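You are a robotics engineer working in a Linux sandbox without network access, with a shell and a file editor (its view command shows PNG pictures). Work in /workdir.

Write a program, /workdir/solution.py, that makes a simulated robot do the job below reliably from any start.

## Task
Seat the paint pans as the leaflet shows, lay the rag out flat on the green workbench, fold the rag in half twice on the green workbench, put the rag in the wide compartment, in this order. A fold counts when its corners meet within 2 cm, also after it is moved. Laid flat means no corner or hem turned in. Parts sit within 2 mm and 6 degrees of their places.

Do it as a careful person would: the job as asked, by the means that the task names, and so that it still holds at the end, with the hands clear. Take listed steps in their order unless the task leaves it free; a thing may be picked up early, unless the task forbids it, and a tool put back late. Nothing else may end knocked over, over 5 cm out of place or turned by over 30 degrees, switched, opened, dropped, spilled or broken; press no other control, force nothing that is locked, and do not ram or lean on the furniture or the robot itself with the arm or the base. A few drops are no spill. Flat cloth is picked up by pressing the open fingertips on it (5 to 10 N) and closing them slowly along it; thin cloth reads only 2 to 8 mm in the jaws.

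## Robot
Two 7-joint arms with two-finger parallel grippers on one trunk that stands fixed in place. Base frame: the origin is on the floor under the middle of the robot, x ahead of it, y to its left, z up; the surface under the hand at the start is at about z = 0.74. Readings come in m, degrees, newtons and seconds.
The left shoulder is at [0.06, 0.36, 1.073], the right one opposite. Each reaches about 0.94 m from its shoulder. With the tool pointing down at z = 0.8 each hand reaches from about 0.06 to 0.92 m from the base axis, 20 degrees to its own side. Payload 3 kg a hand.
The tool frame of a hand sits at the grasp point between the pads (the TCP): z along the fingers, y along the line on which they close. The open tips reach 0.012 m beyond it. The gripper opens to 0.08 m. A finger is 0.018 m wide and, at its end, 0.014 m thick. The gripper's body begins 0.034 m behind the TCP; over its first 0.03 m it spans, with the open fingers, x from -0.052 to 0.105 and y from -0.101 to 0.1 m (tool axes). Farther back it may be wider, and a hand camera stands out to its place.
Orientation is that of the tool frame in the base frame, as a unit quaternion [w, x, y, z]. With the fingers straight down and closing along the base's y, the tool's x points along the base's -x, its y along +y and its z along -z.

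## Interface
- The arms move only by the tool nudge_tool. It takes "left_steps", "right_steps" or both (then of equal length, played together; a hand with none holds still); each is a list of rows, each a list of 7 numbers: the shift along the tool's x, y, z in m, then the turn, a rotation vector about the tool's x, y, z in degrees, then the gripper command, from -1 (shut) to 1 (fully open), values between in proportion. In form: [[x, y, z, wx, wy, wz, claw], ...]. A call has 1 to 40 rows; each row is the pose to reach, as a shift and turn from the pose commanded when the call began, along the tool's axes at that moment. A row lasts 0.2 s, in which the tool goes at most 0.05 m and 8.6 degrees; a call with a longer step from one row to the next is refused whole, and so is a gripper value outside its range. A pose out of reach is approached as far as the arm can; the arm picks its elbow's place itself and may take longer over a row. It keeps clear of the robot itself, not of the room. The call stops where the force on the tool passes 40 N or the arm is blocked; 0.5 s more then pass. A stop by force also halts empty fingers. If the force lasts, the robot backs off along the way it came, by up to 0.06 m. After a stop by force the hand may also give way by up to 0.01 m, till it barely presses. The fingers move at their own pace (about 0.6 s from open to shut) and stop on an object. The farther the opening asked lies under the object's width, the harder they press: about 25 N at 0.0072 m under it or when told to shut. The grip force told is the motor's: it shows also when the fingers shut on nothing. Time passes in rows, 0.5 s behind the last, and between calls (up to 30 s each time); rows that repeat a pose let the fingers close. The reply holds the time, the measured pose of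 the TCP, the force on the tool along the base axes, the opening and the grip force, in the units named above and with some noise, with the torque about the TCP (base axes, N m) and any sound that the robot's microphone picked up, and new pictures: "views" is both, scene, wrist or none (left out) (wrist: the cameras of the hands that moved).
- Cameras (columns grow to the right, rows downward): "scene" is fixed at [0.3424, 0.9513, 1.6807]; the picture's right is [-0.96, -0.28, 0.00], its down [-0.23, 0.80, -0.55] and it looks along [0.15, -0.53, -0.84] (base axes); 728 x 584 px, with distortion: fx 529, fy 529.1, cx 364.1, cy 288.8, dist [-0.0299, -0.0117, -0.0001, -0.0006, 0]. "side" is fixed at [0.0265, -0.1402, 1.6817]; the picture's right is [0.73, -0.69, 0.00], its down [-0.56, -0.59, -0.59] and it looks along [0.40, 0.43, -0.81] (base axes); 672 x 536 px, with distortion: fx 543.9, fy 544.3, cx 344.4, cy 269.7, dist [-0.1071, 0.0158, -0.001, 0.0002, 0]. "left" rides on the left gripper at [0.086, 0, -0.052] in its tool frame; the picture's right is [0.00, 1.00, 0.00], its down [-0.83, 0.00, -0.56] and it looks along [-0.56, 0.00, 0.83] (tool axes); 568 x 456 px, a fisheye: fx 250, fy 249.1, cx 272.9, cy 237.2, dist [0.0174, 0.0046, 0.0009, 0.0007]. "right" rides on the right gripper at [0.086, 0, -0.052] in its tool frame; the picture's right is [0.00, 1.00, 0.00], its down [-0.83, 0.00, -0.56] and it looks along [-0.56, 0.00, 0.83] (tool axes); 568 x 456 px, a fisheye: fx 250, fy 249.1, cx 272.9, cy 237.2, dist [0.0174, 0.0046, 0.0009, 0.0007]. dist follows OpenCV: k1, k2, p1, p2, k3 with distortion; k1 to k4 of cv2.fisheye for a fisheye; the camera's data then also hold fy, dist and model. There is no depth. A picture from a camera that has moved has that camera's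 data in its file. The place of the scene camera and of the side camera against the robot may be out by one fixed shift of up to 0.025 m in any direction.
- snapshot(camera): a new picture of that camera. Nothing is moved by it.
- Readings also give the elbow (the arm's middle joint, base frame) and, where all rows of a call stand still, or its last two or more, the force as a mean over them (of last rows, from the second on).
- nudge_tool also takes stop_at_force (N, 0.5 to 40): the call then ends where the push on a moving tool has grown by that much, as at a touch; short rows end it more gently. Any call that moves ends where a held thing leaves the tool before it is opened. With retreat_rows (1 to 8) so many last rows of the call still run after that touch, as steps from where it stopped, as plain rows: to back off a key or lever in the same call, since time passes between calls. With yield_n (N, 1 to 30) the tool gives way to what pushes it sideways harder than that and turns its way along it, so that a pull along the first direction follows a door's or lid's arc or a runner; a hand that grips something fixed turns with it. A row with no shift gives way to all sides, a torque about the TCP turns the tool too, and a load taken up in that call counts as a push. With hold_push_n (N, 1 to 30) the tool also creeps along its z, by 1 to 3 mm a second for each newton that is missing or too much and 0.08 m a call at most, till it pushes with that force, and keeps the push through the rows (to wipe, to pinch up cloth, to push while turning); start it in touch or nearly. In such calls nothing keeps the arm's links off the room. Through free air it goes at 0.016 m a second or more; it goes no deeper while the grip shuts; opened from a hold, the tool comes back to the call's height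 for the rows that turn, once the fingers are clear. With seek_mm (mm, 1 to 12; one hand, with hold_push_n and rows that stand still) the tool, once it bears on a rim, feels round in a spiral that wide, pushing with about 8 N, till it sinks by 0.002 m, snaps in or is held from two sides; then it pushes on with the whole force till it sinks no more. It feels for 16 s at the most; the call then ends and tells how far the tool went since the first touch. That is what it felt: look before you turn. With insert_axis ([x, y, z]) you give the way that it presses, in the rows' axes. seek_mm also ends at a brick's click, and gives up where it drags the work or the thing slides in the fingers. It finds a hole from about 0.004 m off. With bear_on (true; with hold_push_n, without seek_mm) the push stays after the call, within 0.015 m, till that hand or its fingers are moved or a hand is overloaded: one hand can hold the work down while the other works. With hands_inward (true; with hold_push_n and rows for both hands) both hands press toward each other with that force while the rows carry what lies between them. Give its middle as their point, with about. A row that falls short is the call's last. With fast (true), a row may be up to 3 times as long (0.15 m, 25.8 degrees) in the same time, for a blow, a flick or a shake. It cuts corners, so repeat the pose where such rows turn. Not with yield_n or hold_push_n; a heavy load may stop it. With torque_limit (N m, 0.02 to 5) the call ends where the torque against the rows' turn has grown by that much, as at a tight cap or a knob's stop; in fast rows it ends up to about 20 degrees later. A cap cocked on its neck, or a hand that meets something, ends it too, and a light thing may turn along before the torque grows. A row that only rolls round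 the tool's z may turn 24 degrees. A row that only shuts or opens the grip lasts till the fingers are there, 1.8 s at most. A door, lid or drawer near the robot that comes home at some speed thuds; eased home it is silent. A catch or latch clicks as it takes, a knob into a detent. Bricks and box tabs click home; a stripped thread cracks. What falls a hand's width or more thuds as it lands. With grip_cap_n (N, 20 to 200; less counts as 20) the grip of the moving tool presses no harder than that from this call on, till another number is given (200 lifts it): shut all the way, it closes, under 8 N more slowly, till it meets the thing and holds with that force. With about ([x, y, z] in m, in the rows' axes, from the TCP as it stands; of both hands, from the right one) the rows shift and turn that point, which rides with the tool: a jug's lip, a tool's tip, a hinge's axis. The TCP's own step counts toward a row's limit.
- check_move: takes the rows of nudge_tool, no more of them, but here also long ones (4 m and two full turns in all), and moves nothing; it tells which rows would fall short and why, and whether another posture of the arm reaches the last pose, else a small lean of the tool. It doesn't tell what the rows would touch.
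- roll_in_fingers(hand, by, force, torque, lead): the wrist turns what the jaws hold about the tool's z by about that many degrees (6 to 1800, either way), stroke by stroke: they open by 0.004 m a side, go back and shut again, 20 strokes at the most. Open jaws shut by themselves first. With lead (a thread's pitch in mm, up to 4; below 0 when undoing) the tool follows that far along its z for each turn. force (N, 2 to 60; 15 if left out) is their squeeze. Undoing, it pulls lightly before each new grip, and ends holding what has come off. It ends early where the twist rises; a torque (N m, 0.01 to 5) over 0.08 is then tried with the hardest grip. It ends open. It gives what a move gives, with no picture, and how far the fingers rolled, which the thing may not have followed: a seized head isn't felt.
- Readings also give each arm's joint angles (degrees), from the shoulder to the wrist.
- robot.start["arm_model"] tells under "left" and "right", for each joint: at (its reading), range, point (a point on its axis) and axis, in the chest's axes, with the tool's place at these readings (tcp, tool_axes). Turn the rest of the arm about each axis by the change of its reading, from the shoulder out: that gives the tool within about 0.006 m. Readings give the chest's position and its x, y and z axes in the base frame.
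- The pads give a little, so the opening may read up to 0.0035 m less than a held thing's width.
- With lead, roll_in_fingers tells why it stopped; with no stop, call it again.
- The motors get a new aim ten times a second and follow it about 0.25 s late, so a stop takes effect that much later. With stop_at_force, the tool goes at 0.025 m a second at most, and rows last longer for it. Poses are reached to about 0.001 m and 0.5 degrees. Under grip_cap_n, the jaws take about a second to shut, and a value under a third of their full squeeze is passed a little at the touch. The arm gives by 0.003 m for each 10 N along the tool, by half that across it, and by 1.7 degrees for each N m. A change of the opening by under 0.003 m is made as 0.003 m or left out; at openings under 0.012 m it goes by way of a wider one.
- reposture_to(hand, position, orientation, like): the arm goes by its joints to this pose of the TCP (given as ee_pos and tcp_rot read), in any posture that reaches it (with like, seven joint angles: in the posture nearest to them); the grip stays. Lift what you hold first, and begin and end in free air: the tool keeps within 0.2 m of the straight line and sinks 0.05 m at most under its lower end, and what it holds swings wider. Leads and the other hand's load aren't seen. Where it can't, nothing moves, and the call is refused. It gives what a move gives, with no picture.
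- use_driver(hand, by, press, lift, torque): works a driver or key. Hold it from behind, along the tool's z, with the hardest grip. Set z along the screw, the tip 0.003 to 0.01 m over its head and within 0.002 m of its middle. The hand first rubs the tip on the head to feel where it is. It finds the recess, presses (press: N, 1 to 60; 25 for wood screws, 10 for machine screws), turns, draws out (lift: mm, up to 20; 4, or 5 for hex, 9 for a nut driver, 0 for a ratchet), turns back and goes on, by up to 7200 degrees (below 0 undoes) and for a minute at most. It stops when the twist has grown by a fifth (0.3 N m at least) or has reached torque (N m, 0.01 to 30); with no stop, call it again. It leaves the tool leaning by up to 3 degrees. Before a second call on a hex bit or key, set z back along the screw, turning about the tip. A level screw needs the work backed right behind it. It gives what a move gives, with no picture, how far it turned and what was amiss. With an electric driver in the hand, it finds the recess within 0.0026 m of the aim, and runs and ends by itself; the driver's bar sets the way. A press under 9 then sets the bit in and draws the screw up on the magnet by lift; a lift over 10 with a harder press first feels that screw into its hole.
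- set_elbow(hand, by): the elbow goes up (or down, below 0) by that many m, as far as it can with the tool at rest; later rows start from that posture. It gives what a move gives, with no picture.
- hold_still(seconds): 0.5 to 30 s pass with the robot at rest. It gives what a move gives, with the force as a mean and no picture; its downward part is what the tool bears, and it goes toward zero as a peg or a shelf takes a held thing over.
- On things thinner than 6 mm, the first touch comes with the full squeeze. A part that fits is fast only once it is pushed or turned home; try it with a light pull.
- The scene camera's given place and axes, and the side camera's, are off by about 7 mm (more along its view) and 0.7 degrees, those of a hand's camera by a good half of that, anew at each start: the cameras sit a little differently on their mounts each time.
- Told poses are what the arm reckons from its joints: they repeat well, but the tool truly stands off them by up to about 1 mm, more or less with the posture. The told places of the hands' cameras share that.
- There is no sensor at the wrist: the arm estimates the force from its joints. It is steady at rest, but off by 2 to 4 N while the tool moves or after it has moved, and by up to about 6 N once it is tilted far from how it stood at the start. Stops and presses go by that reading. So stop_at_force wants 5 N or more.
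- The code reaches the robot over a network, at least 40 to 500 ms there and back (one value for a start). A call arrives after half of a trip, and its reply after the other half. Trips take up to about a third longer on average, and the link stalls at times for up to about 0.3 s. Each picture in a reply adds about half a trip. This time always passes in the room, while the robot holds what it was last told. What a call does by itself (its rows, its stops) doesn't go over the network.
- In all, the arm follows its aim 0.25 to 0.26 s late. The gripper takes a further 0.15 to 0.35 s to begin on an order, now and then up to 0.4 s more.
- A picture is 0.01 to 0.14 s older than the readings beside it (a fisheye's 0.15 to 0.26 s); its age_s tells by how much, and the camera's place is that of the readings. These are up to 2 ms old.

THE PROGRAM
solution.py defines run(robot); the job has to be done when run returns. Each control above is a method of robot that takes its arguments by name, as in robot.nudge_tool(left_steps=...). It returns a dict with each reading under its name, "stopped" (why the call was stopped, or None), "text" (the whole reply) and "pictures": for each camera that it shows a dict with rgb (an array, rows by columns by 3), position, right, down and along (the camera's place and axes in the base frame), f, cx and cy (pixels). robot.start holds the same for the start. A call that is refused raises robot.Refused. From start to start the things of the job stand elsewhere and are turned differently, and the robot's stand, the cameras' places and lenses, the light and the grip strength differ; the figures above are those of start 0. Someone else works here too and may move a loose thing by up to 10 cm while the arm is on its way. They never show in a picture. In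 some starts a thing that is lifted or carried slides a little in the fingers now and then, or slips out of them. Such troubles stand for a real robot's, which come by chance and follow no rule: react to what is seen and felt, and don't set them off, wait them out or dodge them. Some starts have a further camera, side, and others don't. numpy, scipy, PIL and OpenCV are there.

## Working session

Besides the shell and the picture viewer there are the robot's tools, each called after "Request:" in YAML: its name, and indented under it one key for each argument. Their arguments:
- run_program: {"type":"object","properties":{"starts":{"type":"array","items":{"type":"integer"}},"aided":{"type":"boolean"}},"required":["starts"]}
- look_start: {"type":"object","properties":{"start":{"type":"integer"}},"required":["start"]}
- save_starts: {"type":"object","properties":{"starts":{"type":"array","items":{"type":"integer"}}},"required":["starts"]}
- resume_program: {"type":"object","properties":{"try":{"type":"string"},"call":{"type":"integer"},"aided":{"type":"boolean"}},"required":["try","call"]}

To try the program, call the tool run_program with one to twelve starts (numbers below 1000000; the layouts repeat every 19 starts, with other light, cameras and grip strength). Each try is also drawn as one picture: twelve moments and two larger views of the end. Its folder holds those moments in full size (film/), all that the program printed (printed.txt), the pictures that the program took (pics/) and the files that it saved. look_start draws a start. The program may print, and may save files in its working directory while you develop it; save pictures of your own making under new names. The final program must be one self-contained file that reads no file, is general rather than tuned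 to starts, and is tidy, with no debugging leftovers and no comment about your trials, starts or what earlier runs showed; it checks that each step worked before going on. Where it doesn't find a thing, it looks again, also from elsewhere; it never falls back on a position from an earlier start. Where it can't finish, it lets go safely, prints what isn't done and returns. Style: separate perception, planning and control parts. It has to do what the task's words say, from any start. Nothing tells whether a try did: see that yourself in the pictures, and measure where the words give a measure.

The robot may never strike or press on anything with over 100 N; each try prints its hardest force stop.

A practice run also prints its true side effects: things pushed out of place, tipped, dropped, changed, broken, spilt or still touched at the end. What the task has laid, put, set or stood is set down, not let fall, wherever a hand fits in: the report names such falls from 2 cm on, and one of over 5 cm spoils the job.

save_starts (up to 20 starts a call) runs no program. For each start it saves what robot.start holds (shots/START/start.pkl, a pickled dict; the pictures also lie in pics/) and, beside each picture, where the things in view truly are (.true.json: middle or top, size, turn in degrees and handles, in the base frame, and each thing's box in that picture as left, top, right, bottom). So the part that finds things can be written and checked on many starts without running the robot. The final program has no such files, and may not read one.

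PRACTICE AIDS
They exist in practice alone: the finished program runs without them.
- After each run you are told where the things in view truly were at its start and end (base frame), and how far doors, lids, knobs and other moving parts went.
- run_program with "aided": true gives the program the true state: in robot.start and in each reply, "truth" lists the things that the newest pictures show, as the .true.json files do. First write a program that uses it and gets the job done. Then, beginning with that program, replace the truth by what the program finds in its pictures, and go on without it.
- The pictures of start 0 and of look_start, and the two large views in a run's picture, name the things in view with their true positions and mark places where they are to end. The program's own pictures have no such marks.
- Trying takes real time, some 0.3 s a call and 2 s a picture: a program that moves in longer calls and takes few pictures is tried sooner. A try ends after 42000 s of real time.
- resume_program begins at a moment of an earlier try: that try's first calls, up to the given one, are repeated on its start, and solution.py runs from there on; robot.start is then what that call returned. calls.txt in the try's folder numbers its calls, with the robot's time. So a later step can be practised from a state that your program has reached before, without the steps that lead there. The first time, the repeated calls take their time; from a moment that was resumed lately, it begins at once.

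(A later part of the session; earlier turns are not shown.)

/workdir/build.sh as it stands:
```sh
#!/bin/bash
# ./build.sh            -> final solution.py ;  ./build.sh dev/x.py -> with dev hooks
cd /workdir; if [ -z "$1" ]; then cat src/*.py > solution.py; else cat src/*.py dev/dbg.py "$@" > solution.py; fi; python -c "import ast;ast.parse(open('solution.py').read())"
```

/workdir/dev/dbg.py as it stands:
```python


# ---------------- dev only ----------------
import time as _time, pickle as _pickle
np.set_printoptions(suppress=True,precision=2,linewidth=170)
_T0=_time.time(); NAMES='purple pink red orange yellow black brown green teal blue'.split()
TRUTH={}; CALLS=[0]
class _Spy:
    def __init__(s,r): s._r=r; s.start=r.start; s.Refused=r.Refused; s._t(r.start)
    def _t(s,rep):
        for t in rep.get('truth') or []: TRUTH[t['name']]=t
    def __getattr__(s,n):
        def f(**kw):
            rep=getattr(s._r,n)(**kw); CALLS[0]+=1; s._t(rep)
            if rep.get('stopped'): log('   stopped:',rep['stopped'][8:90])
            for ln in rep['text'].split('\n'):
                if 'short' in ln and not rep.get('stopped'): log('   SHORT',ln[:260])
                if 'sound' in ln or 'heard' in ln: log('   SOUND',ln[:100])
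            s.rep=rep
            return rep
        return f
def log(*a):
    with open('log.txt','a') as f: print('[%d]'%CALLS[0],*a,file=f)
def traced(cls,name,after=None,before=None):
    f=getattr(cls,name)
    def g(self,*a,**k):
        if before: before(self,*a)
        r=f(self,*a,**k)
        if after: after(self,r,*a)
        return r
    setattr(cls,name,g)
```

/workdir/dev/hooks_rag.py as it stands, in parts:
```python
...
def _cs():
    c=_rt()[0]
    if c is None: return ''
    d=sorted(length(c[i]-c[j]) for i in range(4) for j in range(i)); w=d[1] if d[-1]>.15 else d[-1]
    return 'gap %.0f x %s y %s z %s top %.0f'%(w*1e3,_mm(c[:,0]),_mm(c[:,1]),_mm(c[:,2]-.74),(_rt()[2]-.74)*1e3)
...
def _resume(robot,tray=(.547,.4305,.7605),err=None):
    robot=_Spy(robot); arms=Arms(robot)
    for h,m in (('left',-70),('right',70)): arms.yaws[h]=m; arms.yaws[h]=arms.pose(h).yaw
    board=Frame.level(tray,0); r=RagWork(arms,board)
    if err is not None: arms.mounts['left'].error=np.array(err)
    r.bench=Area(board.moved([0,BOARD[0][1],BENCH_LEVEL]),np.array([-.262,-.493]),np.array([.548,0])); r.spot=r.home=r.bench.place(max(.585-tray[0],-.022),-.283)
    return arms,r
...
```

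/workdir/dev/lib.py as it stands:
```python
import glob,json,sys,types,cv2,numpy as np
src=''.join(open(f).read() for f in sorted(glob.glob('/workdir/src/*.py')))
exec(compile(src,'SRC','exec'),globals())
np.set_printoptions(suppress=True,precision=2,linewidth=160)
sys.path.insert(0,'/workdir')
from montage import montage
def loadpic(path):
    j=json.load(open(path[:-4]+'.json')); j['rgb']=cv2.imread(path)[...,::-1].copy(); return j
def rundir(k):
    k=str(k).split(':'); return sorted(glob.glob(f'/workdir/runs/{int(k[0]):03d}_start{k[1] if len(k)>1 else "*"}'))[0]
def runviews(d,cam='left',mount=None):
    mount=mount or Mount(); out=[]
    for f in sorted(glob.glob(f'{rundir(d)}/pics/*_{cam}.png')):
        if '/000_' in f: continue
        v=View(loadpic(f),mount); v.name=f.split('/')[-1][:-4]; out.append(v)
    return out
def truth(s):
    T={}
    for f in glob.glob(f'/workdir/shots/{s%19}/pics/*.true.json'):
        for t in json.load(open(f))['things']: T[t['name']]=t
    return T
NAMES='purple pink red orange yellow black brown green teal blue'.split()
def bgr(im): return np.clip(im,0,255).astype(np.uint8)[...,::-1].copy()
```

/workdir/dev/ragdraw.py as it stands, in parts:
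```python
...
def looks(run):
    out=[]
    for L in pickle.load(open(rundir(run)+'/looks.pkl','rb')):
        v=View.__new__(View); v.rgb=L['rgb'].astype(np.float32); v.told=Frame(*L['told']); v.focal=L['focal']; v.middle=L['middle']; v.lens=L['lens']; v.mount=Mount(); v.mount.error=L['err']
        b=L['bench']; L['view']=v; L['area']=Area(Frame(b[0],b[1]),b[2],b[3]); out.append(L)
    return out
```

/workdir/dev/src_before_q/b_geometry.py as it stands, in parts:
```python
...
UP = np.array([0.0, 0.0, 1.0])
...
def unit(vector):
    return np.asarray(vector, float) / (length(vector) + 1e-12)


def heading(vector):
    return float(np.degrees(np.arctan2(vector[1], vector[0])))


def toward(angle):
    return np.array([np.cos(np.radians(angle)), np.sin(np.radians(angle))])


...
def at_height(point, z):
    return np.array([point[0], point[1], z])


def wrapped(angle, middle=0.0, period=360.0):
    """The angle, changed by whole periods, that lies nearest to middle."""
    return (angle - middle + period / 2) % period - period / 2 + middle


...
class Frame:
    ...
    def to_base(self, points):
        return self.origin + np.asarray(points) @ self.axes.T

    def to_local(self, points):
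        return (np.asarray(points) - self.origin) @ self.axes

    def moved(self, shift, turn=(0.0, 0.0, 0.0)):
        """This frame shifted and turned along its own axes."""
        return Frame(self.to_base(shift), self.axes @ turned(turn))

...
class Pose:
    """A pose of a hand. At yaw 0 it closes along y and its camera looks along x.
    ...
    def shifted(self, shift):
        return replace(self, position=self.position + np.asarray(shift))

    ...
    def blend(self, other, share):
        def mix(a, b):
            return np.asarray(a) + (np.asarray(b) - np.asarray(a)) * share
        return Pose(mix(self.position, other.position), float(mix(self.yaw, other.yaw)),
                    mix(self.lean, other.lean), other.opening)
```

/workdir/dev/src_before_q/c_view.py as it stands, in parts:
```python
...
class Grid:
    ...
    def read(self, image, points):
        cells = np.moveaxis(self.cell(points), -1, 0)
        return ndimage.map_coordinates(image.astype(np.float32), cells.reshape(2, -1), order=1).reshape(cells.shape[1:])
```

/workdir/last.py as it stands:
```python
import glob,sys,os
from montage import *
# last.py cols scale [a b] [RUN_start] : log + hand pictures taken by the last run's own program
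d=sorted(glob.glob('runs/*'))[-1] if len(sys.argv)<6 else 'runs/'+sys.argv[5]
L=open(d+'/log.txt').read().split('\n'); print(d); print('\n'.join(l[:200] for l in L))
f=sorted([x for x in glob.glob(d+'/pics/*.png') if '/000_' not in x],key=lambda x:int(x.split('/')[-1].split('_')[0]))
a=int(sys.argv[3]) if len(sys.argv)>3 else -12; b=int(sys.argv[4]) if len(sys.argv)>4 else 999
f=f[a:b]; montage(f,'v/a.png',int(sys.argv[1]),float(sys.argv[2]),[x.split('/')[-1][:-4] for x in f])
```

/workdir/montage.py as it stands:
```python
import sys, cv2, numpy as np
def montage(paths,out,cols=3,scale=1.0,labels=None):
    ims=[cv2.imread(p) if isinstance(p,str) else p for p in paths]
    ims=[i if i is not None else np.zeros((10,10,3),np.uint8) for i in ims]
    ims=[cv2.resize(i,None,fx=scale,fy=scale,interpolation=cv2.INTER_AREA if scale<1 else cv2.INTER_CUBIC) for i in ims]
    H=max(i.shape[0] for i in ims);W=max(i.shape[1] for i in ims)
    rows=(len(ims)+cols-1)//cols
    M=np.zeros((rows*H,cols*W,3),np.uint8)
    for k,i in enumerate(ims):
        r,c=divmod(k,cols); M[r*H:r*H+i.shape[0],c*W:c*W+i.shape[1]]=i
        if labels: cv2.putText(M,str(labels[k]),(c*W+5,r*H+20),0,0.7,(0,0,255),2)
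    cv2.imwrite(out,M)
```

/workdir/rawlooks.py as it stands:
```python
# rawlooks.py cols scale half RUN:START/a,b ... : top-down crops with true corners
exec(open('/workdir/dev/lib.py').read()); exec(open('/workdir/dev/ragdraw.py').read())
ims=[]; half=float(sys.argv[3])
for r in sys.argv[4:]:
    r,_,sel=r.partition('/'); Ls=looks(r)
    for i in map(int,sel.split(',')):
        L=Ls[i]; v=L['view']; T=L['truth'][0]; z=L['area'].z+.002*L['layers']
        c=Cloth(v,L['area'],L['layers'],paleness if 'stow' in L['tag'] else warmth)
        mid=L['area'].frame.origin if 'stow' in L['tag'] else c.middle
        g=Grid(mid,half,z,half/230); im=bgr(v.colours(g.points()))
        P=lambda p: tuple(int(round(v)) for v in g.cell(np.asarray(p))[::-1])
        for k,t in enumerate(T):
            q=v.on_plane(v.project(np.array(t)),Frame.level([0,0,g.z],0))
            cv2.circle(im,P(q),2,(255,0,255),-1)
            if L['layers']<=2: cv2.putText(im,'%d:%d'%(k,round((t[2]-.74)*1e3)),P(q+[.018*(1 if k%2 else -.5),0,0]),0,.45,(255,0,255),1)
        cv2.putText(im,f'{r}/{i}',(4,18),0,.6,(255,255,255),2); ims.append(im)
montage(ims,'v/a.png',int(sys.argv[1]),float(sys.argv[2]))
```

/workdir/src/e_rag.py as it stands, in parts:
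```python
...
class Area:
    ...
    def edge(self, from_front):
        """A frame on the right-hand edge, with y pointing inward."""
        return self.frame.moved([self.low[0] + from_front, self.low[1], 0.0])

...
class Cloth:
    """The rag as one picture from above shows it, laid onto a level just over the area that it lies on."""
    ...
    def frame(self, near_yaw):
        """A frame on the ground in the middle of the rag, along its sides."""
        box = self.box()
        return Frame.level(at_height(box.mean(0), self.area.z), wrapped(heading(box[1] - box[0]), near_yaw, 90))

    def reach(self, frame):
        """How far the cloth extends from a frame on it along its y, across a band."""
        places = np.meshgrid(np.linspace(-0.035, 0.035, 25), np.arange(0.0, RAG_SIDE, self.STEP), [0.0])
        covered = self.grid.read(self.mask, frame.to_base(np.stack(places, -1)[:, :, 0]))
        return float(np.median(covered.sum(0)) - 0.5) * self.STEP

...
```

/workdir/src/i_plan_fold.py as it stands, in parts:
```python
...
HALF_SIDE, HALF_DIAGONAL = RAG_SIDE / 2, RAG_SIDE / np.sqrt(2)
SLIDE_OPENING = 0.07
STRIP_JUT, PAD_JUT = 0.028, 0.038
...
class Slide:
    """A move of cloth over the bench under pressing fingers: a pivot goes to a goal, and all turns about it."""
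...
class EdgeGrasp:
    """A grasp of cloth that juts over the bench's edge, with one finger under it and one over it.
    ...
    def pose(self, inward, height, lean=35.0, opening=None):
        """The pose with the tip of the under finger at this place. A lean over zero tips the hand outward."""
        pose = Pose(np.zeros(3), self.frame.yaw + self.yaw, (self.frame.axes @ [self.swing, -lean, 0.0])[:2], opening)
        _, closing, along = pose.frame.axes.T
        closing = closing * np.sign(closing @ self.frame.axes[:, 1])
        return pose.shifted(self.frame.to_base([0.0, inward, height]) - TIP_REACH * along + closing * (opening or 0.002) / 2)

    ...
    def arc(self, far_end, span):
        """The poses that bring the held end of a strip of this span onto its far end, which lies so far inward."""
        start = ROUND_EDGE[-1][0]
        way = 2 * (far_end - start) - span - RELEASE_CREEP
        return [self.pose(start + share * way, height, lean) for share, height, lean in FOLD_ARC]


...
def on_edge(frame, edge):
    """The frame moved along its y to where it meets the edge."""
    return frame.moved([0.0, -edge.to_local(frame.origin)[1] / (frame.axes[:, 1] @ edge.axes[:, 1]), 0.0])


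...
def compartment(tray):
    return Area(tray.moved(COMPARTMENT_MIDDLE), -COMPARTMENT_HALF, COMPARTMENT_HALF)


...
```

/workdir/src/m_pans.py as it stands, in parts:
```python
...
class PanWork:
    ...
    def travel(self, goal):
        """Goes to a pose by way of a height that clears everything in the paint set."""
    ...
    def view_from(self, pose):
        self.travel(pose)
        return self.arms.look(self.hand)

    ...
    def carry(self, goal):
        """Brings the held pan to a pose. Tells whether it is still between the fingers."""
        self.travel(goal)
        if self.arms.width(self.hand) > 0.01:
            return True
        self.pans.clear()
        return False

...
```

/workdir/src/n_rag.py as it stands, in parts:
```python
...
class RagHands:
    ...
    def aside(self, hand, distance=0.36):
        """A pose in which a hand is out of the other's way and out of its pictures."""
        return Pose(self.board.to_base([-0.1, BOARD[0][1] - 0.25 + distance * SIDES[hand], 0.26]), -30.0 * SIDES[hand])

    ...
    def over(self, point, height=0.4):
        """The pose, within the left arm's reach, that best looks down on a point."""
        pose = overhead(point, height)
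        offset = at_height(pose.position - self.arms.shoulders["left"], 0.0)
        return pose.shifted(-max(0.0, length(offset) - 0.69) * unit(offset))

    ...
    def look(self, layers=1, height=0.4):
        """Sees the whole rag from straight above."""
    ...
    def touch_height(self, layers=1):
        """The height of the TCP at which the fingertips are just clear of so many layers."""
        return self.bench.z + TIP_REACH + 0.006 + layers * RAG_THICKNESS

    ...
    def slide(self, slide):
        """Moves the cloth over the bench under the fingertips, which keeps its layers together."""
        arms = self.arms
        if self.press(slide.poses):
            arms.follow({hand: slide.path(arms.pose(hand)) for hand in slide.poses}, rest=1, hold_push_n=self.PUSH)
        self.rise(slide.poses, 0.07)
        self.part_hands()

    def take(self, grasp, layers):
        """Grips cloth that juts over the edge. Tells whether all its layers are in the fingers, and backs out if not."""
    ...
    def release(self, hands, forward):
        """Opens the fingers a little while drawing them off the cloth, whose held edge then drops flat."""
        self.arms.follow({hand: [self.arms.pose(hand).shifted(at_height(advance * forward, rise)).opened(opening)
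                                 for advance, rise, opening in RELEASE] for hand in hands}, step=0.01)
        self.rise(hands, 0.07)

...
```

Request:
resume_program:
  try: "048_start3"
  call: 48
  aided: true

```text
start 3: the program ran to its end; ended at 173 s after 32 calls; force stops 0; side effects: none; picture: runs/049_start3/film.png
truly, at the start (base frame, m): yellow paint pan middle [0.358, 0.63, 0.756], turned 1.0 degrees; orange paint pan middle [0.261, 0.528, 0.754], turned 137.0 degrees; red paint pan middle [0.358, 0.466, 0.756], turned 0.0 degrees; pink paint pan middle [0.258, 0.408, 0.751], turned -179.0 degrees; purple paint pan middle [0.279, 0.675, 0.756], turned 11.0 degrees; blue paint pan middle [0.319, 0.38, 0.756], turned -174.0 degrees; teal paint pan middle [0.346, 0.535, 0.756], turned 19.0 degrees; green paint pan middle [0.295, 0.466, 0.756], turned -1.0 degrees; brown paint pan middle [0.284, 0.591, 0.756], turned 123.0 degrees; black paint pan middle [0.37, 0.746, 0.756], turned -3.0 degrees; rag middle [0.409, 0.065, 0.765], its own corners [[0.459, 0.087, 0.744], [0.407, 0.179, 0.741], [0.473, 0.113, 0.772], [0.418, -0.047, 0.741]], 20% lying open; green workbench top [0.657, 0.518, 0.74], turned 90.0 degrees; wide compartment top [0.527, 0.641, 0.755], turned 90.0 degrees; paint board middle [0.465, 0.548, 0.75], turned -90.0 degrees; sketch box middle [0.527, 0.548, 0.761], turned -90.0 degrees; blue t-shirt middle [0.715, -0.329, 0.735], its own corners (two of the hem, then the upper outer ends) [[0.72, -0.248, 0.702], [0.738, -0.324, 0.701], [0.617, -0.345, 0.701], [0.788, -0.268, 0.703]], the middle of its top edge [0.662, -0.421, 0.702], 17% lying open
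truly, at the end (base frame, m): yellow paint pan middle [0.358, 0.63, 0.756], turned 1.0 degrees; orange paint pan middle [0.261, 0.528, 0.754], turned 137.0 degrees; red paint pan middle [0.358, 0.466, 0.756], turned 0.0 degrees; pink paint pan middle [0.258, 0.408, 0.751], turned -179.0 degrees; purple paint pan middle [0.279, 0.675, 0.756], turned 11.0 degrees; blue paint pan middle [0.319, 0.38, 0.756], turned -174.0 degrees; teal paint pan middle [0.346, 0.535, 0.756], turned 19.0 degrees; green paint pan middle [0.295, 0.466, 0.756], turned -1.0 degrees; brown paint pan middle [0.284, 0.591, 0.756], turned 123.0 degrees; black paint pan middle [0.37, 0.746, 0.756], turned -3.0 degrees; rag middle [0.615, 0.015, 0.742], its own corners [[0.773, -0.136, 0.741], [0.773, 0.17, 0.741], [0.459, 0.164, 0.746], [0.459, -0.141, 0.743]], 97% lying open; green workbench top [0.657, 0.518, 0.74], turned 90.0 degrees; wide compartment top [0.527, 0.641, 0.755], turned 90.0 degrees; blue t-shirt middle [0.715, -0.329, 0.735], its own corners (two of the hem, then the upper outer ends) [[0.72, -0.248, 0.702], [0.738, -0.324, 0.701], [0.617, -0.345, 0.701], [0.788, -0.268, 0.703]], the middle of its top edge [0.662, -0.421, 0.702], 17% lying open
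```

```bash
cd /workdir && python last.py 5 0.6 -10
```

```text
runs/049_start3
[2] start gap 305 x [773 774 467 459] y [-136  169  164 -141] z [ 1  1 16  3] top 17
[6] pressed gap 305 x [773 774 459 459] y [-136  169  164 -141] z [1 1 1 3] top 15
[7]   LOST [0.0]
[9] tamp 468 152 7 gap 305 x [773 774 461 459] y [-136  169  164 -141] z [1 1 8 3] top 15
[13] pressed gap 305 x [773 773 458 459] y [-136  169  164 -141] z [1 1 1 3] top 11
[16] tamp 468 90 7 gap 305 x [773 773 459 459] y [-136  169  164 -141] z [1 1 7 3] top 15
[20] pressed gap 306 x [773 773 459 459] y [-136  170  164 -141] z [1 1 6 3] top 10
[23] tamp 468 35 7 gap 306 x [773 773 459 459] y [-136  170  164 -141] z [1 1 7 3] top 13
[27] pressed gap 306 x [773 773 459 459] y [-136  170  163 -141] z [1 1 0 3] top 13
[28]   LOST [0.0]
[30] tamp 468 152 20 gap 306 x [773 773 459 459] y [-136  170  164 -141] z [1 1 6 3] top 13
[32] look 0 L1 size 0.98 [316 302 316 305]  open 0.97 0.753 ears FLAT [1 0 6 3] t 173
```

View /workdir/v/a.png

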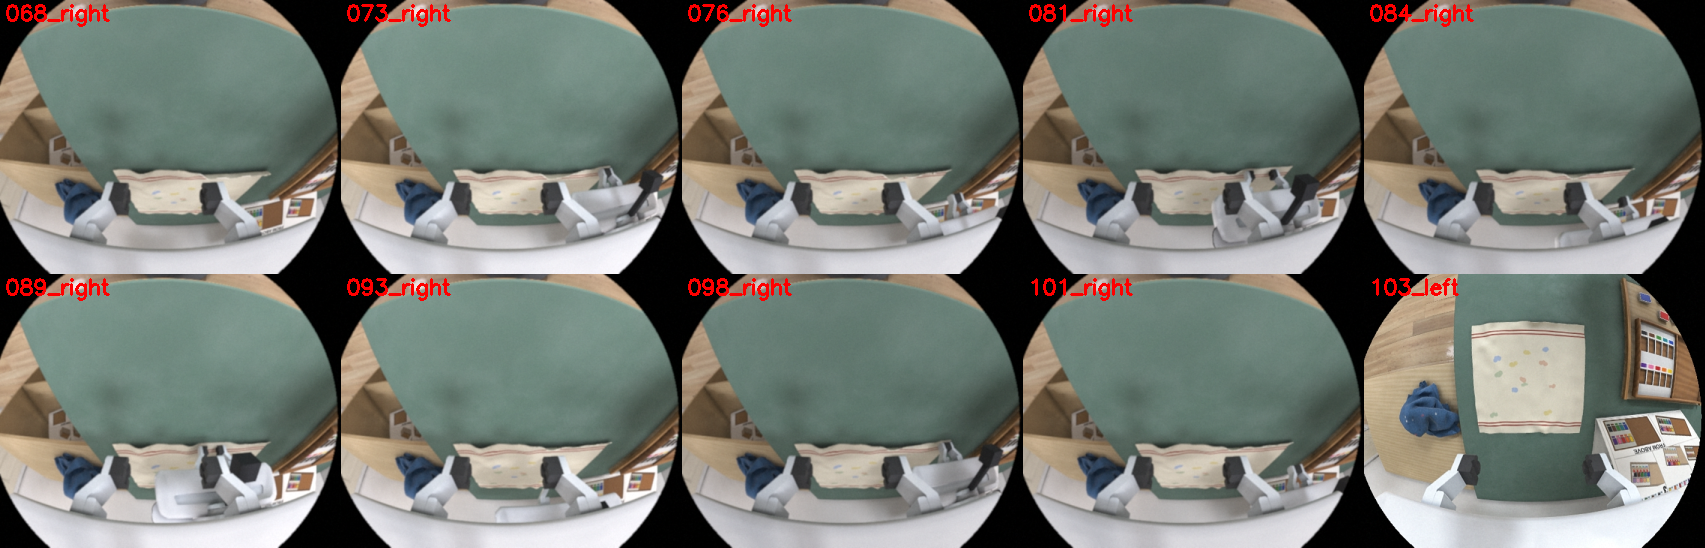

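```bash
cd /workdir && python rawlooks.py 5 0.8 .15 48:0/32 48:3/26 48:5/9 48:9/15 48:12/26 48:14/15 48:17/13 48:26/11 48:32/10
```

```text
(no output)
```

View /workdir/v/a.png

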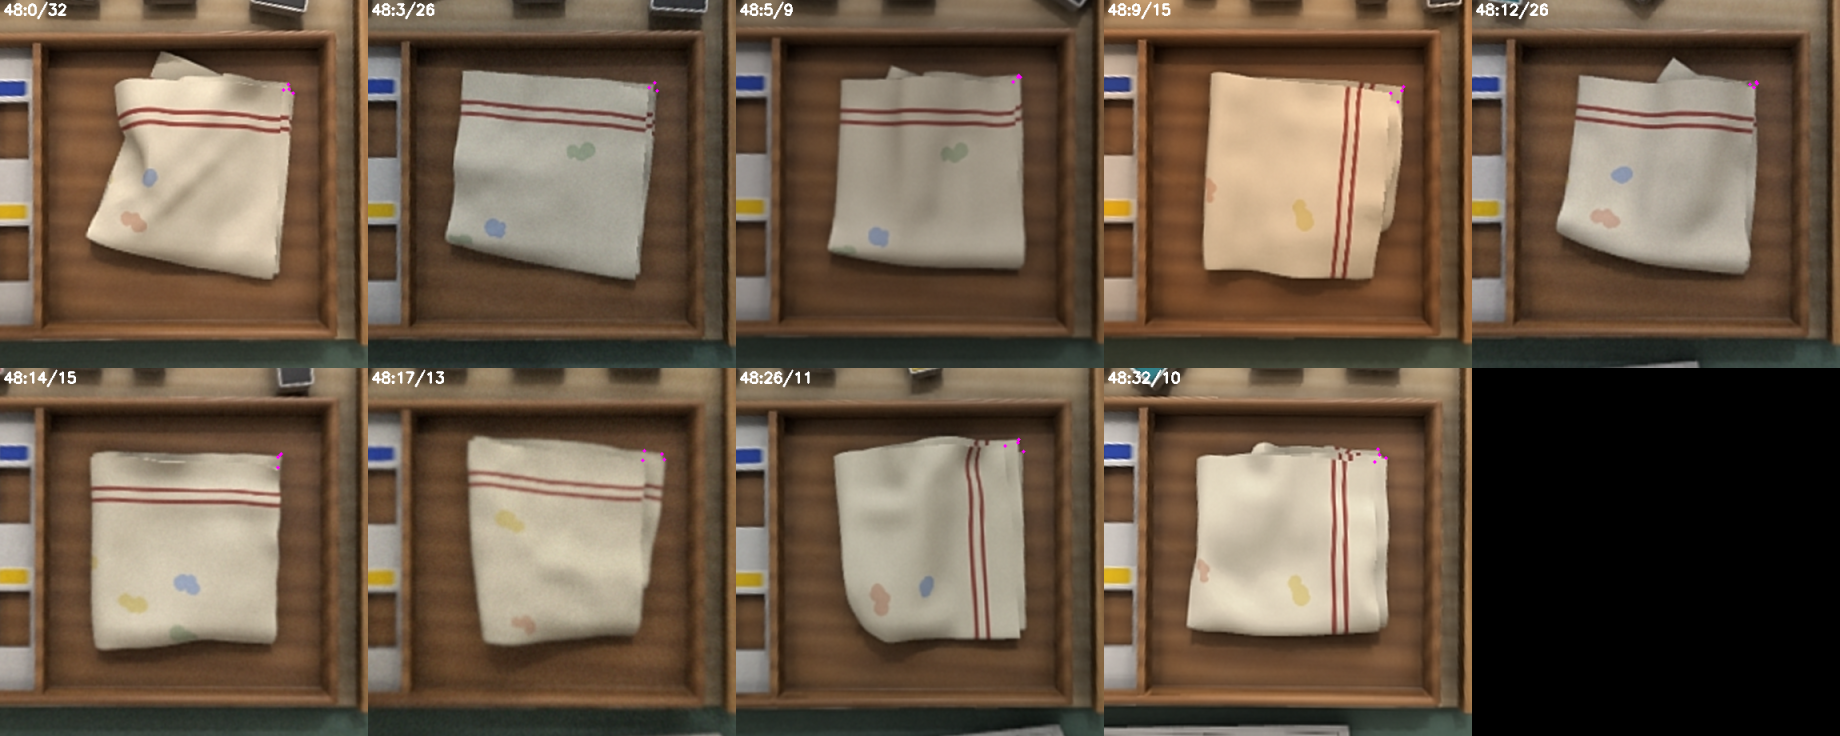

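```bash
cd /workdir && cat > dev/u2.py <<'EOF'
SIDE_LAY=((-0.19,0.20,10),(-0.17,0.165,15),(-0.10,0.15,15),(-0.03,0.125,15),(0.03,0.07,20),(0.062,0.03,25))
OFF=0.029
def pad_to_edge(r,way,yaw):
    arms=r.arms; edge=r.bench.edge(0.115); pad=r.look(4,.3); fr=pad.frame(yaw)
    L=pad.reach(fr)+pad.reach(fr.moved([0,0,0],UP*180)); log('pad length',round(L*1e3))
    r.travel({"right": r.aside("right", 0.75)})
    for _ in range(4):
        fr=pad.frame(yaw); far=fr.moved([0,pad.reach(fr),0]); mid=far.moved([0,-L/2,0])
        goal=edge.to_base([0,L/2-STRIP_JUT,0]); turn=wrapped(edge.yaw-mid.yaw); off=edge.to_local(mid.origin)-edge.to_local(goal)
        if abs(off[0])<.02 and abs(off[1])<.006 and abs(turn)<5: return on_edge(mid.moved([OFF*way,0,0]),edge)
        y=wrapped(mid.yaw,heading(goal-arms.shoulders['left'])-45-turn/2,90)
        r.slide(Slide({'left':Pose(at_height(mid.origin,r.touch_height(6)),y,opening=SLIDE_OPENING)},mid.origin,goal,turn))
        r.spot=goal; yaw=edge.yaw; pad=r.look(4,.3)
def side_stow(r,tray,lay=SIDE_LAY,dx=0.):
    arms=r.arms; taken=arms.pose('left'); floor=compartment(tray); line=floor.frame.moved([dx,0,0],UP*90)
    path=[Pose(line.to_base([a,0,h]),line.yaw-90,l*toward(line.yaw)) for a,h,l in lay]
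    hanging=Pose(taken.position+[0,.11,.22],taken.yaw)
    lift=[taken.shifted(UP*.03),taken.blend(hanging,.5).shifted([0,-.015,.015]),hanging]
    r.carry({'left':lift},step=.018,rest=3); arms.robot.snapshot(camera='scene'); log('hang',_cs())
    r.carry({'left':path[:1]},step=.03,rest=6); r.carry({'left':path[1:4]},step=.012); arms.robot.snapshot(camera='scene'); log('mid',_cs())
    r.carry({'left':path[4:]},step=.012,rest=1); arms.robot.snapshot(camera='scene'); log('down',_cs())
    r.release(['left'],unit(path[-1].lean))
    Cloth(r.view_from(r.over(floor.frame.origin,.3)),floor,4,paleness)
def run(robot):
    arms,r=_resume(robot,(.547,.5305,.7605),[-0.00364, 0.00716, -0.00212, -0.1609, 0.0427, -0.04961])
    r.spot=np.array([.505,.137,.74])
    fr=pad_to_edge(r,1,180.)
    if fr is not None and r.take(EdgeGrasp('left',fr,0.,-10.),3.5): side_stow(r,r.board,dx=OFF)
EOF
./build.sh dev/hooks_rag.py dev/u2.py
```

```text
(no output)
```

Request:
resume_program:
  try: "048_start5"
  call: 104
  aided: true

```text
start 5: the program ran to its end; ended at 327 s after 27 calls; force stops 0; side effects: none; picture: runs/050_start5/film.png
truly, at the start (base frame, m): yellow paint pan middle [0.408, 0.73, 0.756], turned 1.0 degrees; orange paint pan middle [0.361, 0.651, 0.756], turned -3.0 degrees; red paint pan middle [0.408, 0.566, 0.756], turned 0.0 degrees; pink paint pan middle [0.307, 0.489, 0.753], turned 128.0 degrees; purple paint pan middle [0.335, 0.851, 0.756], turned -179.0 degrees; blue paint pan middle [0.408, 0.484, 0.756], turned 3.0 degrees; teal paint pan middle [0.408, 0.648, 0.756], turned -3.0 degrees; green paint pan middle [0.345, 0.566, 0.756], turned -1.0 degrees; brown paint pan middle [0.311, 0.763, 0.753], turned -22.0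 degrees; black paint pan middle [0.409, 0.859, 0.756], turned -35.0 degrees; rag middle [0.544, 0.139, 0.765], its own corners [[0.593, 0.138, 0.741], [0.554, 0.255, 0.754], [0.568, 0.145, 0.792], [0.53, 0.005, 0.741]], 23% lying open; green workbench top [0.707, 0.618, 0.74], turned 90.0 degrees; wide compartment top [0.577, 0.742, 0.755], turned 90.0 degrees; paint board middle [0.515, 0.648, 0.75], turned -90.0 degrees; sketch box middle [0.577, 0.648, 0.761], turned -90.0 degrees; blue t-shirt middle [0.765, -0.229, 0.735], its own corners (two of the hem, then the upper outer ends) [[0.77, -0.148, 0.702], [0.788, -0.224, 0.701], [0.667, -0.245, 0.701], [0.838, -0.168, 0.703]], the middle of its top edge [0.712, -0.321, 0.702], 17% lying open
truly, at the end (base frame, m): yellow paint pan middle [0.408, 0.73, 0.756], turned 1.0 degrees; orange paint pan middle [0.361, 0.651, 0.756], turned -3.0 degrees; red paint pan middle [0.408, 0.566, 0.756], turned 0.0 degrees; pink paint pan middle [0.307, 0.489, 0.753], turned 128.0 degrees; purple paint pan middle [0.335, 0.851, 0.756], turned -179.0 degrees; blue paint pan middle [0.408, 0.484, 0.756], turned 3.0 degrees; teal paint pan middle [0.408, 0.648, 0.756], turned -3.0 degrees; green paint pan middle [0.345, 0.566, 0.756], turned -1.0 degrees; brown paint pan middle [0.311, 0.763, 0.753], turned -22.0 degrees; black paint pan middle [0.409, 0.859, 0.756], turned -35.0 degrees; rag middle [0.587, 0.755, 0.765], its own corners [[0.65, 0.829, 0.762], [0.653, 0.832, 0.759], [0.651, 0.834, 0.758], [0.648, 0.833, 0.756]], 22% lying open; green workbench top [0.707, 0.618, 0.74], turned 90.0 degrees; wide compartment top [0.577, 0.742, 0.755], turned 90.0 degrees; sketch box middle [0.577, 0.648, 0.761], turned -90.0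 degrees; paint board middle [0.515, 0.648, 0.75], turned -90.0 degrees; paint leaflet middle [0.851, 0.619, 0.873], turned -89.0 degrees
```

```bash
cd /workdir && python last.py 3 0.9 -6
```

```text
runs/050_start5
[2] look 0 L4 size 0.24 [153 159 156 154]  gap 9 x [432 427 428 432] y [216 217 215 210] z [1 2 4 6] top 27 t 267
[2] pad length 155
[3]   slide [499 131] [400 -46] -176
[12] look 1 L4 size 0.19 [159 121 151 121] cut gap 15 x [472 477 475 472] y [-121 -123 -124 -119] z [-12  -7  -1   3] top 26 t 293
[16]   take True left [429 -95] yaw 0.0 w 4.4
[18] hang gap 27 x [474 480 473 470] y [-5 -1 22 22] z [239 239 240 239] top 250
[21] mid gap 29 x [653 658 650 647] y [707 712 735 734] z [148 148 143 142] top 158
[23] down gap 27 x [652 658 653 650] y [796 801 821 820] z [55 53 45 42] top 62
[27] == stowed 2 L4 size 0.19 [114 159 159 137]  gap 7 x [650 653 651 648] y [829 832 834 833] z [22 19 18 16] top 63 
```

View /workdir/v/a.png

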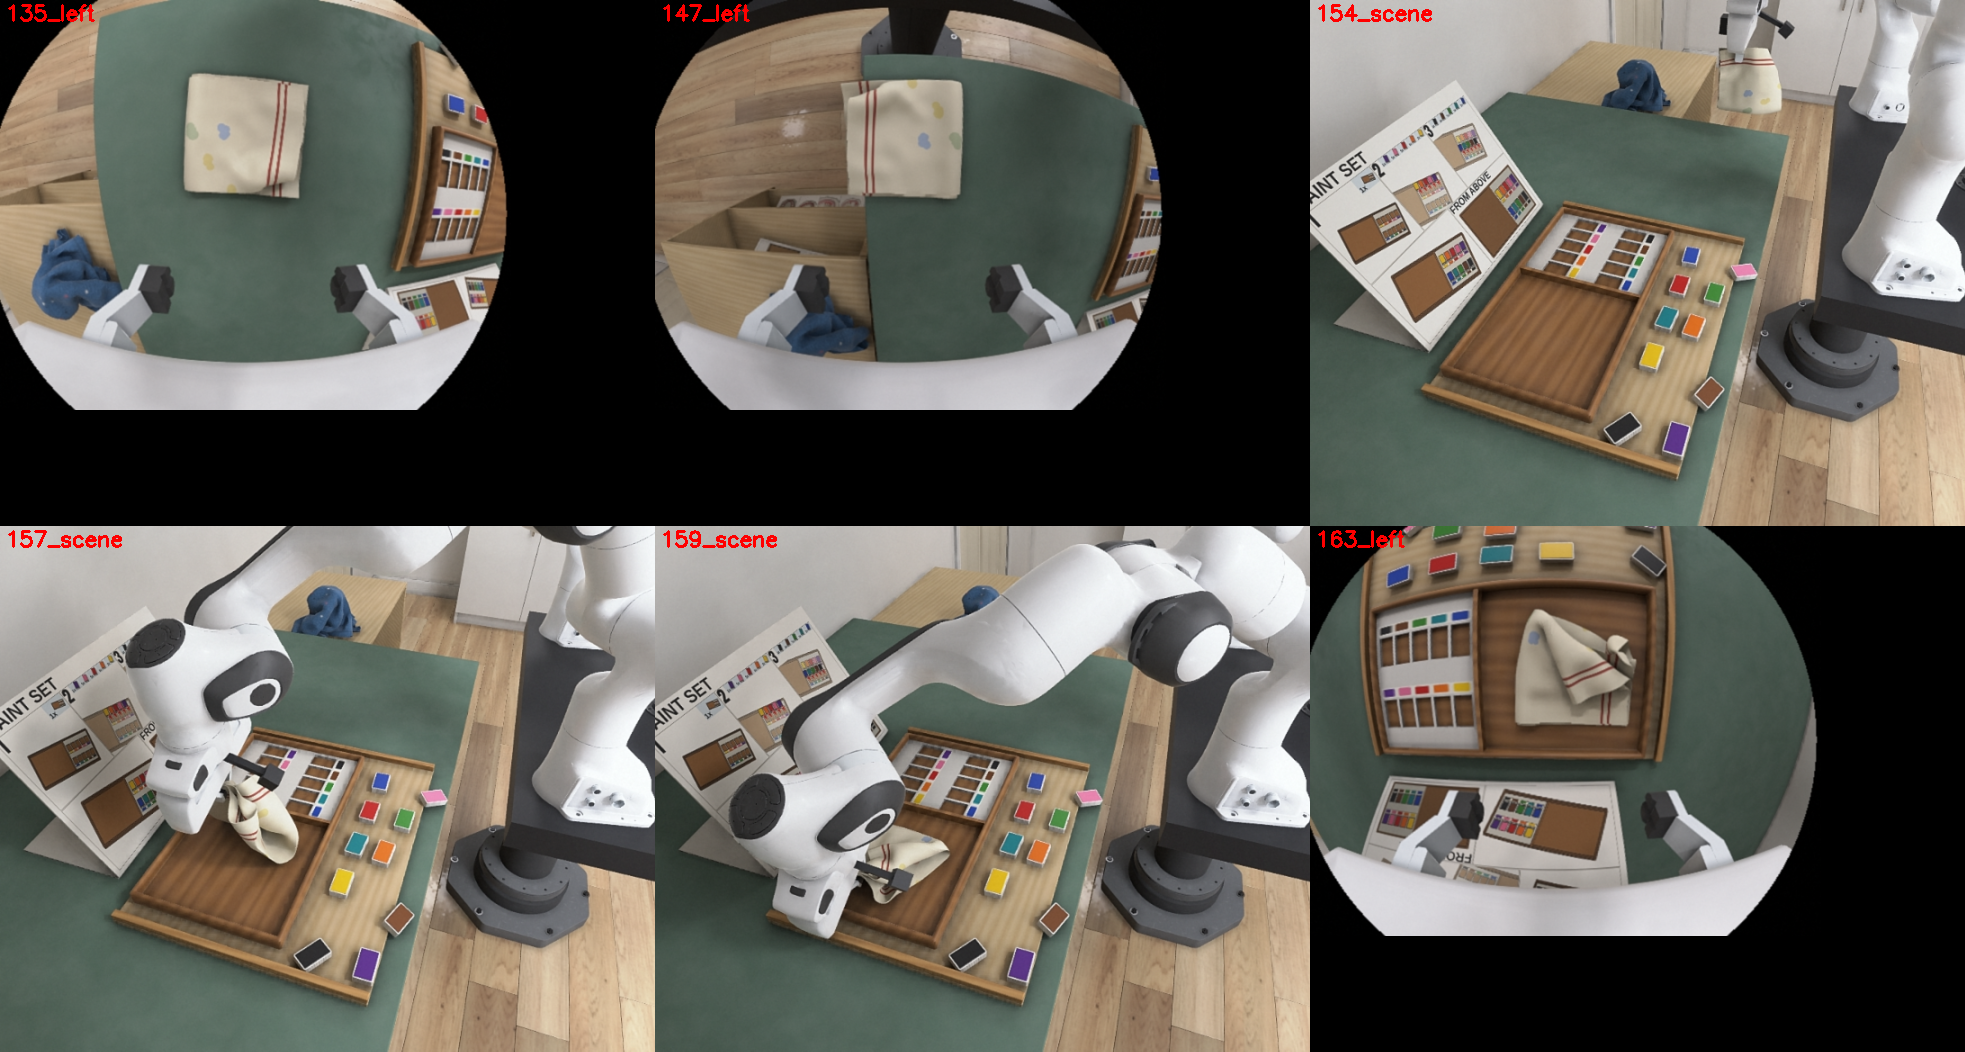

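```bash
cd /workdir && python rawlooks.py 5 0.8 .11 48:0/6,30 48:3/5,24 48:5/7 48:8/8,25 48:9/13 48:12/24 48:14/13 48:17/11 48:26/9 48:32/8
```

```text
(no output)
```

View /workdir/v/a.png

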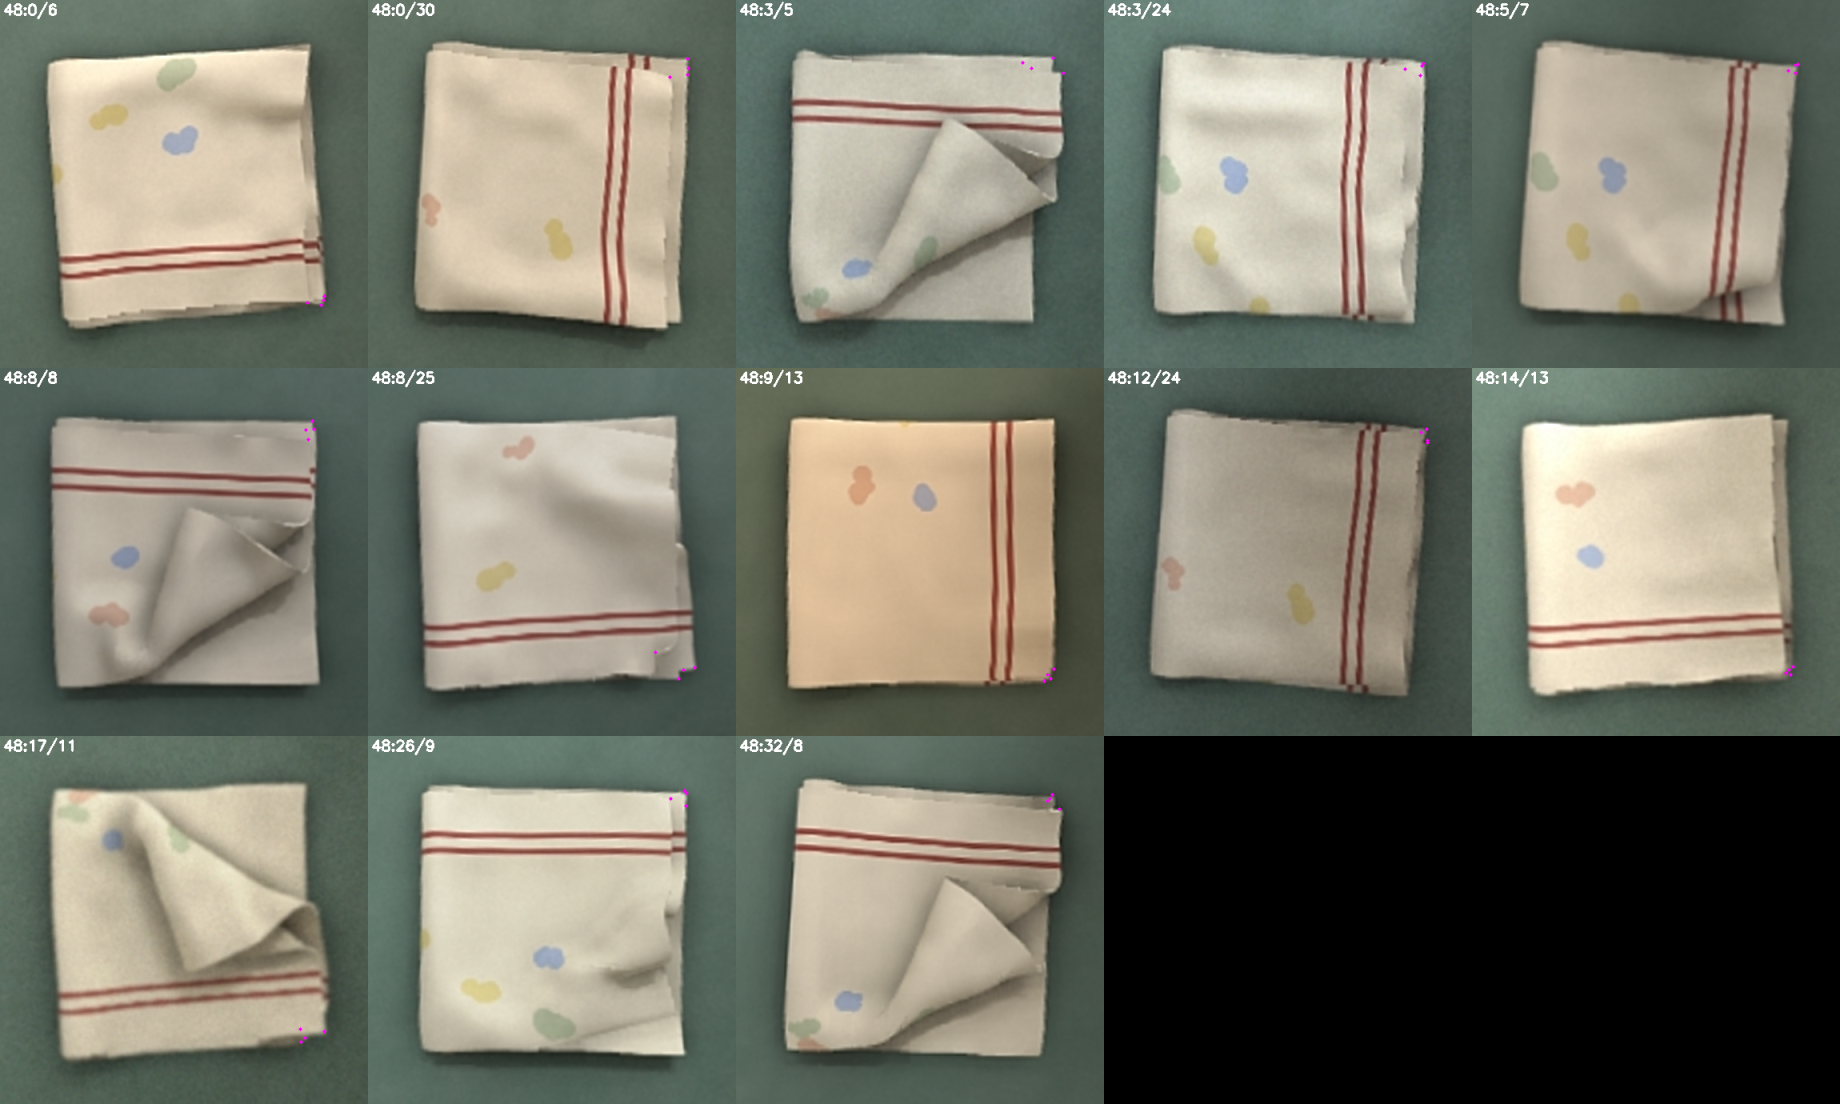

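```bash
cd /workdir && cat > /tmp/a.py <<'EOF'
exec(open('/workdir/dev/lib.py').read()); exec(open('/workdir/dev/ragdraw.py').read())
out={}
for r,i in (('48:32',7),('48:17',10),('48:8',7),('48:3',4),('48:5',6),('48:26',8),('48:9',12),('48:14',12)):
    L=looks(r)[i]; o=L['bench'][0]
    out[round(float(open(rundir(r)+'/calls.txt').read().split('\n')[L['call']-1].split()[1]))]=(r,L['call'],[round(o[0],4),round(o[1]+.1325,4),.7605],np.round(L['err'],5).tolist(),1 if L['truth'][0][:,0].mean()<o[0]-.07 else -1)
open('dev/states.py','w').write('STATES='+repr(out).replace('np.float64','')+'\n')
for k,v in out.items(): print(k,v)
EOF
python /tmp/a.py
cat > dev/u3.py <<'EOF'
def _state(robot):
    k=min(STATES,key=lambda t:abs(t-robot.start['clock'])); name,call,tray,err,way=STATES[k]
    arms,r=_resume(robot,tray,err); return arms,r,way
def fold2(r,way,off,arc,watch=False):
    global FOLD_ARC
    FOLD_ARC=arc; arms=r.arms; edge=r.bench.edge(r.STRIP_SITE)
    strip=Cloth(arms.look('left'),r.bench,2); frame=strip.frame(edge.yaw); line=frame.moved([-off*way,strip.reach(frame),0])
    grasp=EdgeGrasp('right',on_edge(line,edge),0.)
    r.travel({"left": r.over(line.origin, 0.33)})
    if not r.take(grasp,2): return
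    band=grasp.frame.moved([0,HALF_SIDE,0]); far=HALF_SIDE+Cloth(arms.look('left'),r.bench,2).reach(band)
    path=grasp.arc(far,.316)
    if watch:
        r.travel({'left':Pose(grasp.frame.to_base([0,.47,.12]),-90.,(0,25),.08)})
        for p in path: r.carry({'right':[p]},step=.012,rest=1); arms.look('left')
    else:
        r.travel({"left": r.aside("left", 0.5)}); r.carry({'right':path},step=.012,rest=2)
    r.release(['right'],grasp.frame.axes[:2,1])
    r.spot=band.to_base([off*way,far-1.5*HALF_SIDE,0]); return r.look(4,.3)
ARC0=FOLD_ARC
def run(robot):
    arms,r,way=_state(robot); fold2(r,way,0.0,ARC0,True)
EOF
./build.sh dev/hooks_rag.py dev/states.py dev/u3.py
```

```text
318 ('48:26', 127, [np.float64(0.5482), np.float64(0.4306), 0.7605], [0.00015, 0.0006, -0.00209, -0.38147, 0.16662, 0.03863], 1)
436 ('48:17', 158, [np.float64(0.5971), np.float64(0.4812), 0.7605], [-0.00031, 0.00037, 0.00199, -0.21392, -0.5506, 0.82454], -1)
324 ('48:8', 112, [np.float64(0.4974), np.float64(0.3811), 0.7605], [0.00426, -0.00234, -0.00099, -0.16739, -0.33899, -0.00825], 1)
177 ('48:3', 69, [np.float64(0.4975), np.float64(0.4303), 0.7605], [-0.0026, 0.00184, -0.00374, -0.1878, -0.16475, 0.05941], 1)
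234 ('48:5', 92, [np.float64(0.5464), np.float64(0.5305), 0.7605], [-0.00364, 0.00716, -0.00212, -0.1609, 0.0427, -0.04961], 1)
582 ('48:9', 188, [np.float64(0.4967), np.float64(0.4801), 0.7605], [0.00089, 0.00022, -0.00429, -0.10905, 0.48457, 0.28835], -1)
574 ('48:14', 202, [np.float64(0.498), np.float64(0.5306), 0.7605], [-0.0039, 0.00101, 0.00036, 0.12681, 0.03276, 0.01583], -1)
```

Request:
resume_program:
  try: "048_start32"
  call: 118
  aided: true

```text
start 32: the program ran to its end; ended at 338 s after 8 calls; force stops 0; side effects: none; picture: runs/051_start32/film.png
truly, at the start (base frame, m): yellow paint pan middle [0.358, 0.68, 0.756], turned 1.0 degrees; orange paint pan middle [0.295, 0.598, 0.756], turned 3.0 degrees; red paint pan middle [0.358, 0.516, 0.756], turned 0.0 degrees; pink paint pan middle [0.295, 0.434, 0.756], turned 2.0 degrees; purple paint pan middle [0.293, 0.816, 0.756], turned 74.0 degrees; blue paint pan middle [0.358, 0.434, 0.756], turned 3.0 degrees; teal paint pan middle [0.365, 0.582, 0.756], turned 50.0 degrees; green paint pan middle [0.281, 0.516, 0.756], turned 76.0 degrees; brown paint pan middle [0.249, 0.643, 0.747], turned -179.0 degrees; black paint pan middle [0.358, 0.762, 0.756], turned -2.0 degrees; rag middle [0.483, 0.084, 0.768], its own corners [[0.53, 0.105, 0.743], [0.457, 0.174, 0.741], [0.527, 0.156, 0.792], [0.473, -0.025, 0.741]], 20% lying open; green workbench top [0.657, 0.568, 0.74], turned 90.0 degrees; wide compartment top [0.527, 0.692, 0.755], turned 90.0 degrees; blue t-shirt middle [0.715, -0.279, 0.735], its own corners (two of the hem, then the upper outer ends) [[0.72, -0.198, 0.702], [0.738, -0.274, 0.701], [0.617, -0.295, 0.701], [0.788, -0.218, 0.703]], the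 middle of its top edge [0.663, -0.37, 0.702], 17% lying open
truly, at the end (base frame, m): yellow paint pan middle [0.358, 0.68, 0.756], turned 1.0 degrees; orange paint pan middle [0.295, 0.598, 0.756], turned 3.0 degrees; red paint pan middle [0.358, 0.516, 0.756], turned 0.0 degrees; pink paint pan middle [0.295, 0.434, 0.756], turned 2.0 degrees; purple paint pan middle [0.293, 0.816, 0.756], turned 74.0 degrees; blue paint pan middle [0.358, 0.434, 0.756], turned 3.0 degrees; teal paint pan middle [0.365, 0.582, 0.756], turned 50.0 degrees; green paint pan middle [0.281, 0.516, 0.756], turned 76.0 degrees; brown paint pan middle [0.249, 0.643, 0.747], turned -179.0 degrees; black paint pan middle [0.358, 0.762, 0.756], turned -2.0 degrees; rag middle [0.451, -0.013, 0.742], its own corners [[0.381, -0.166, 0.729], [0.38, 0.144, 0.741], [0.376, 0.147, 0.742], [0.378, -0.163, 0.73]], 49% lying open; green workbench top [0.657, 0.568, 0.74], turned 90.0 degrees; wide compartment top [0.527, 0.692, 0.755], turned 90.0 degrees; blue t-shirt middle [0.715, -0.279, 0.735], its own corners (two of the hem, then the upper outer ends) [[0.72, -0.198, 0.702], [0.738, -0.274, 0.701], [0.617, -0.295, 0.701], [0.788, -0.218, 0.703]], the middle of its top edge [0.663, -0.37, 0.702], 17% lying open
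```

```bash
cd /workdir && python last.py 4 0.8 -7
```

```text
runs/051_start32
[8]   take False right [ 495 -195] yaw 0.0 w 79.8
```

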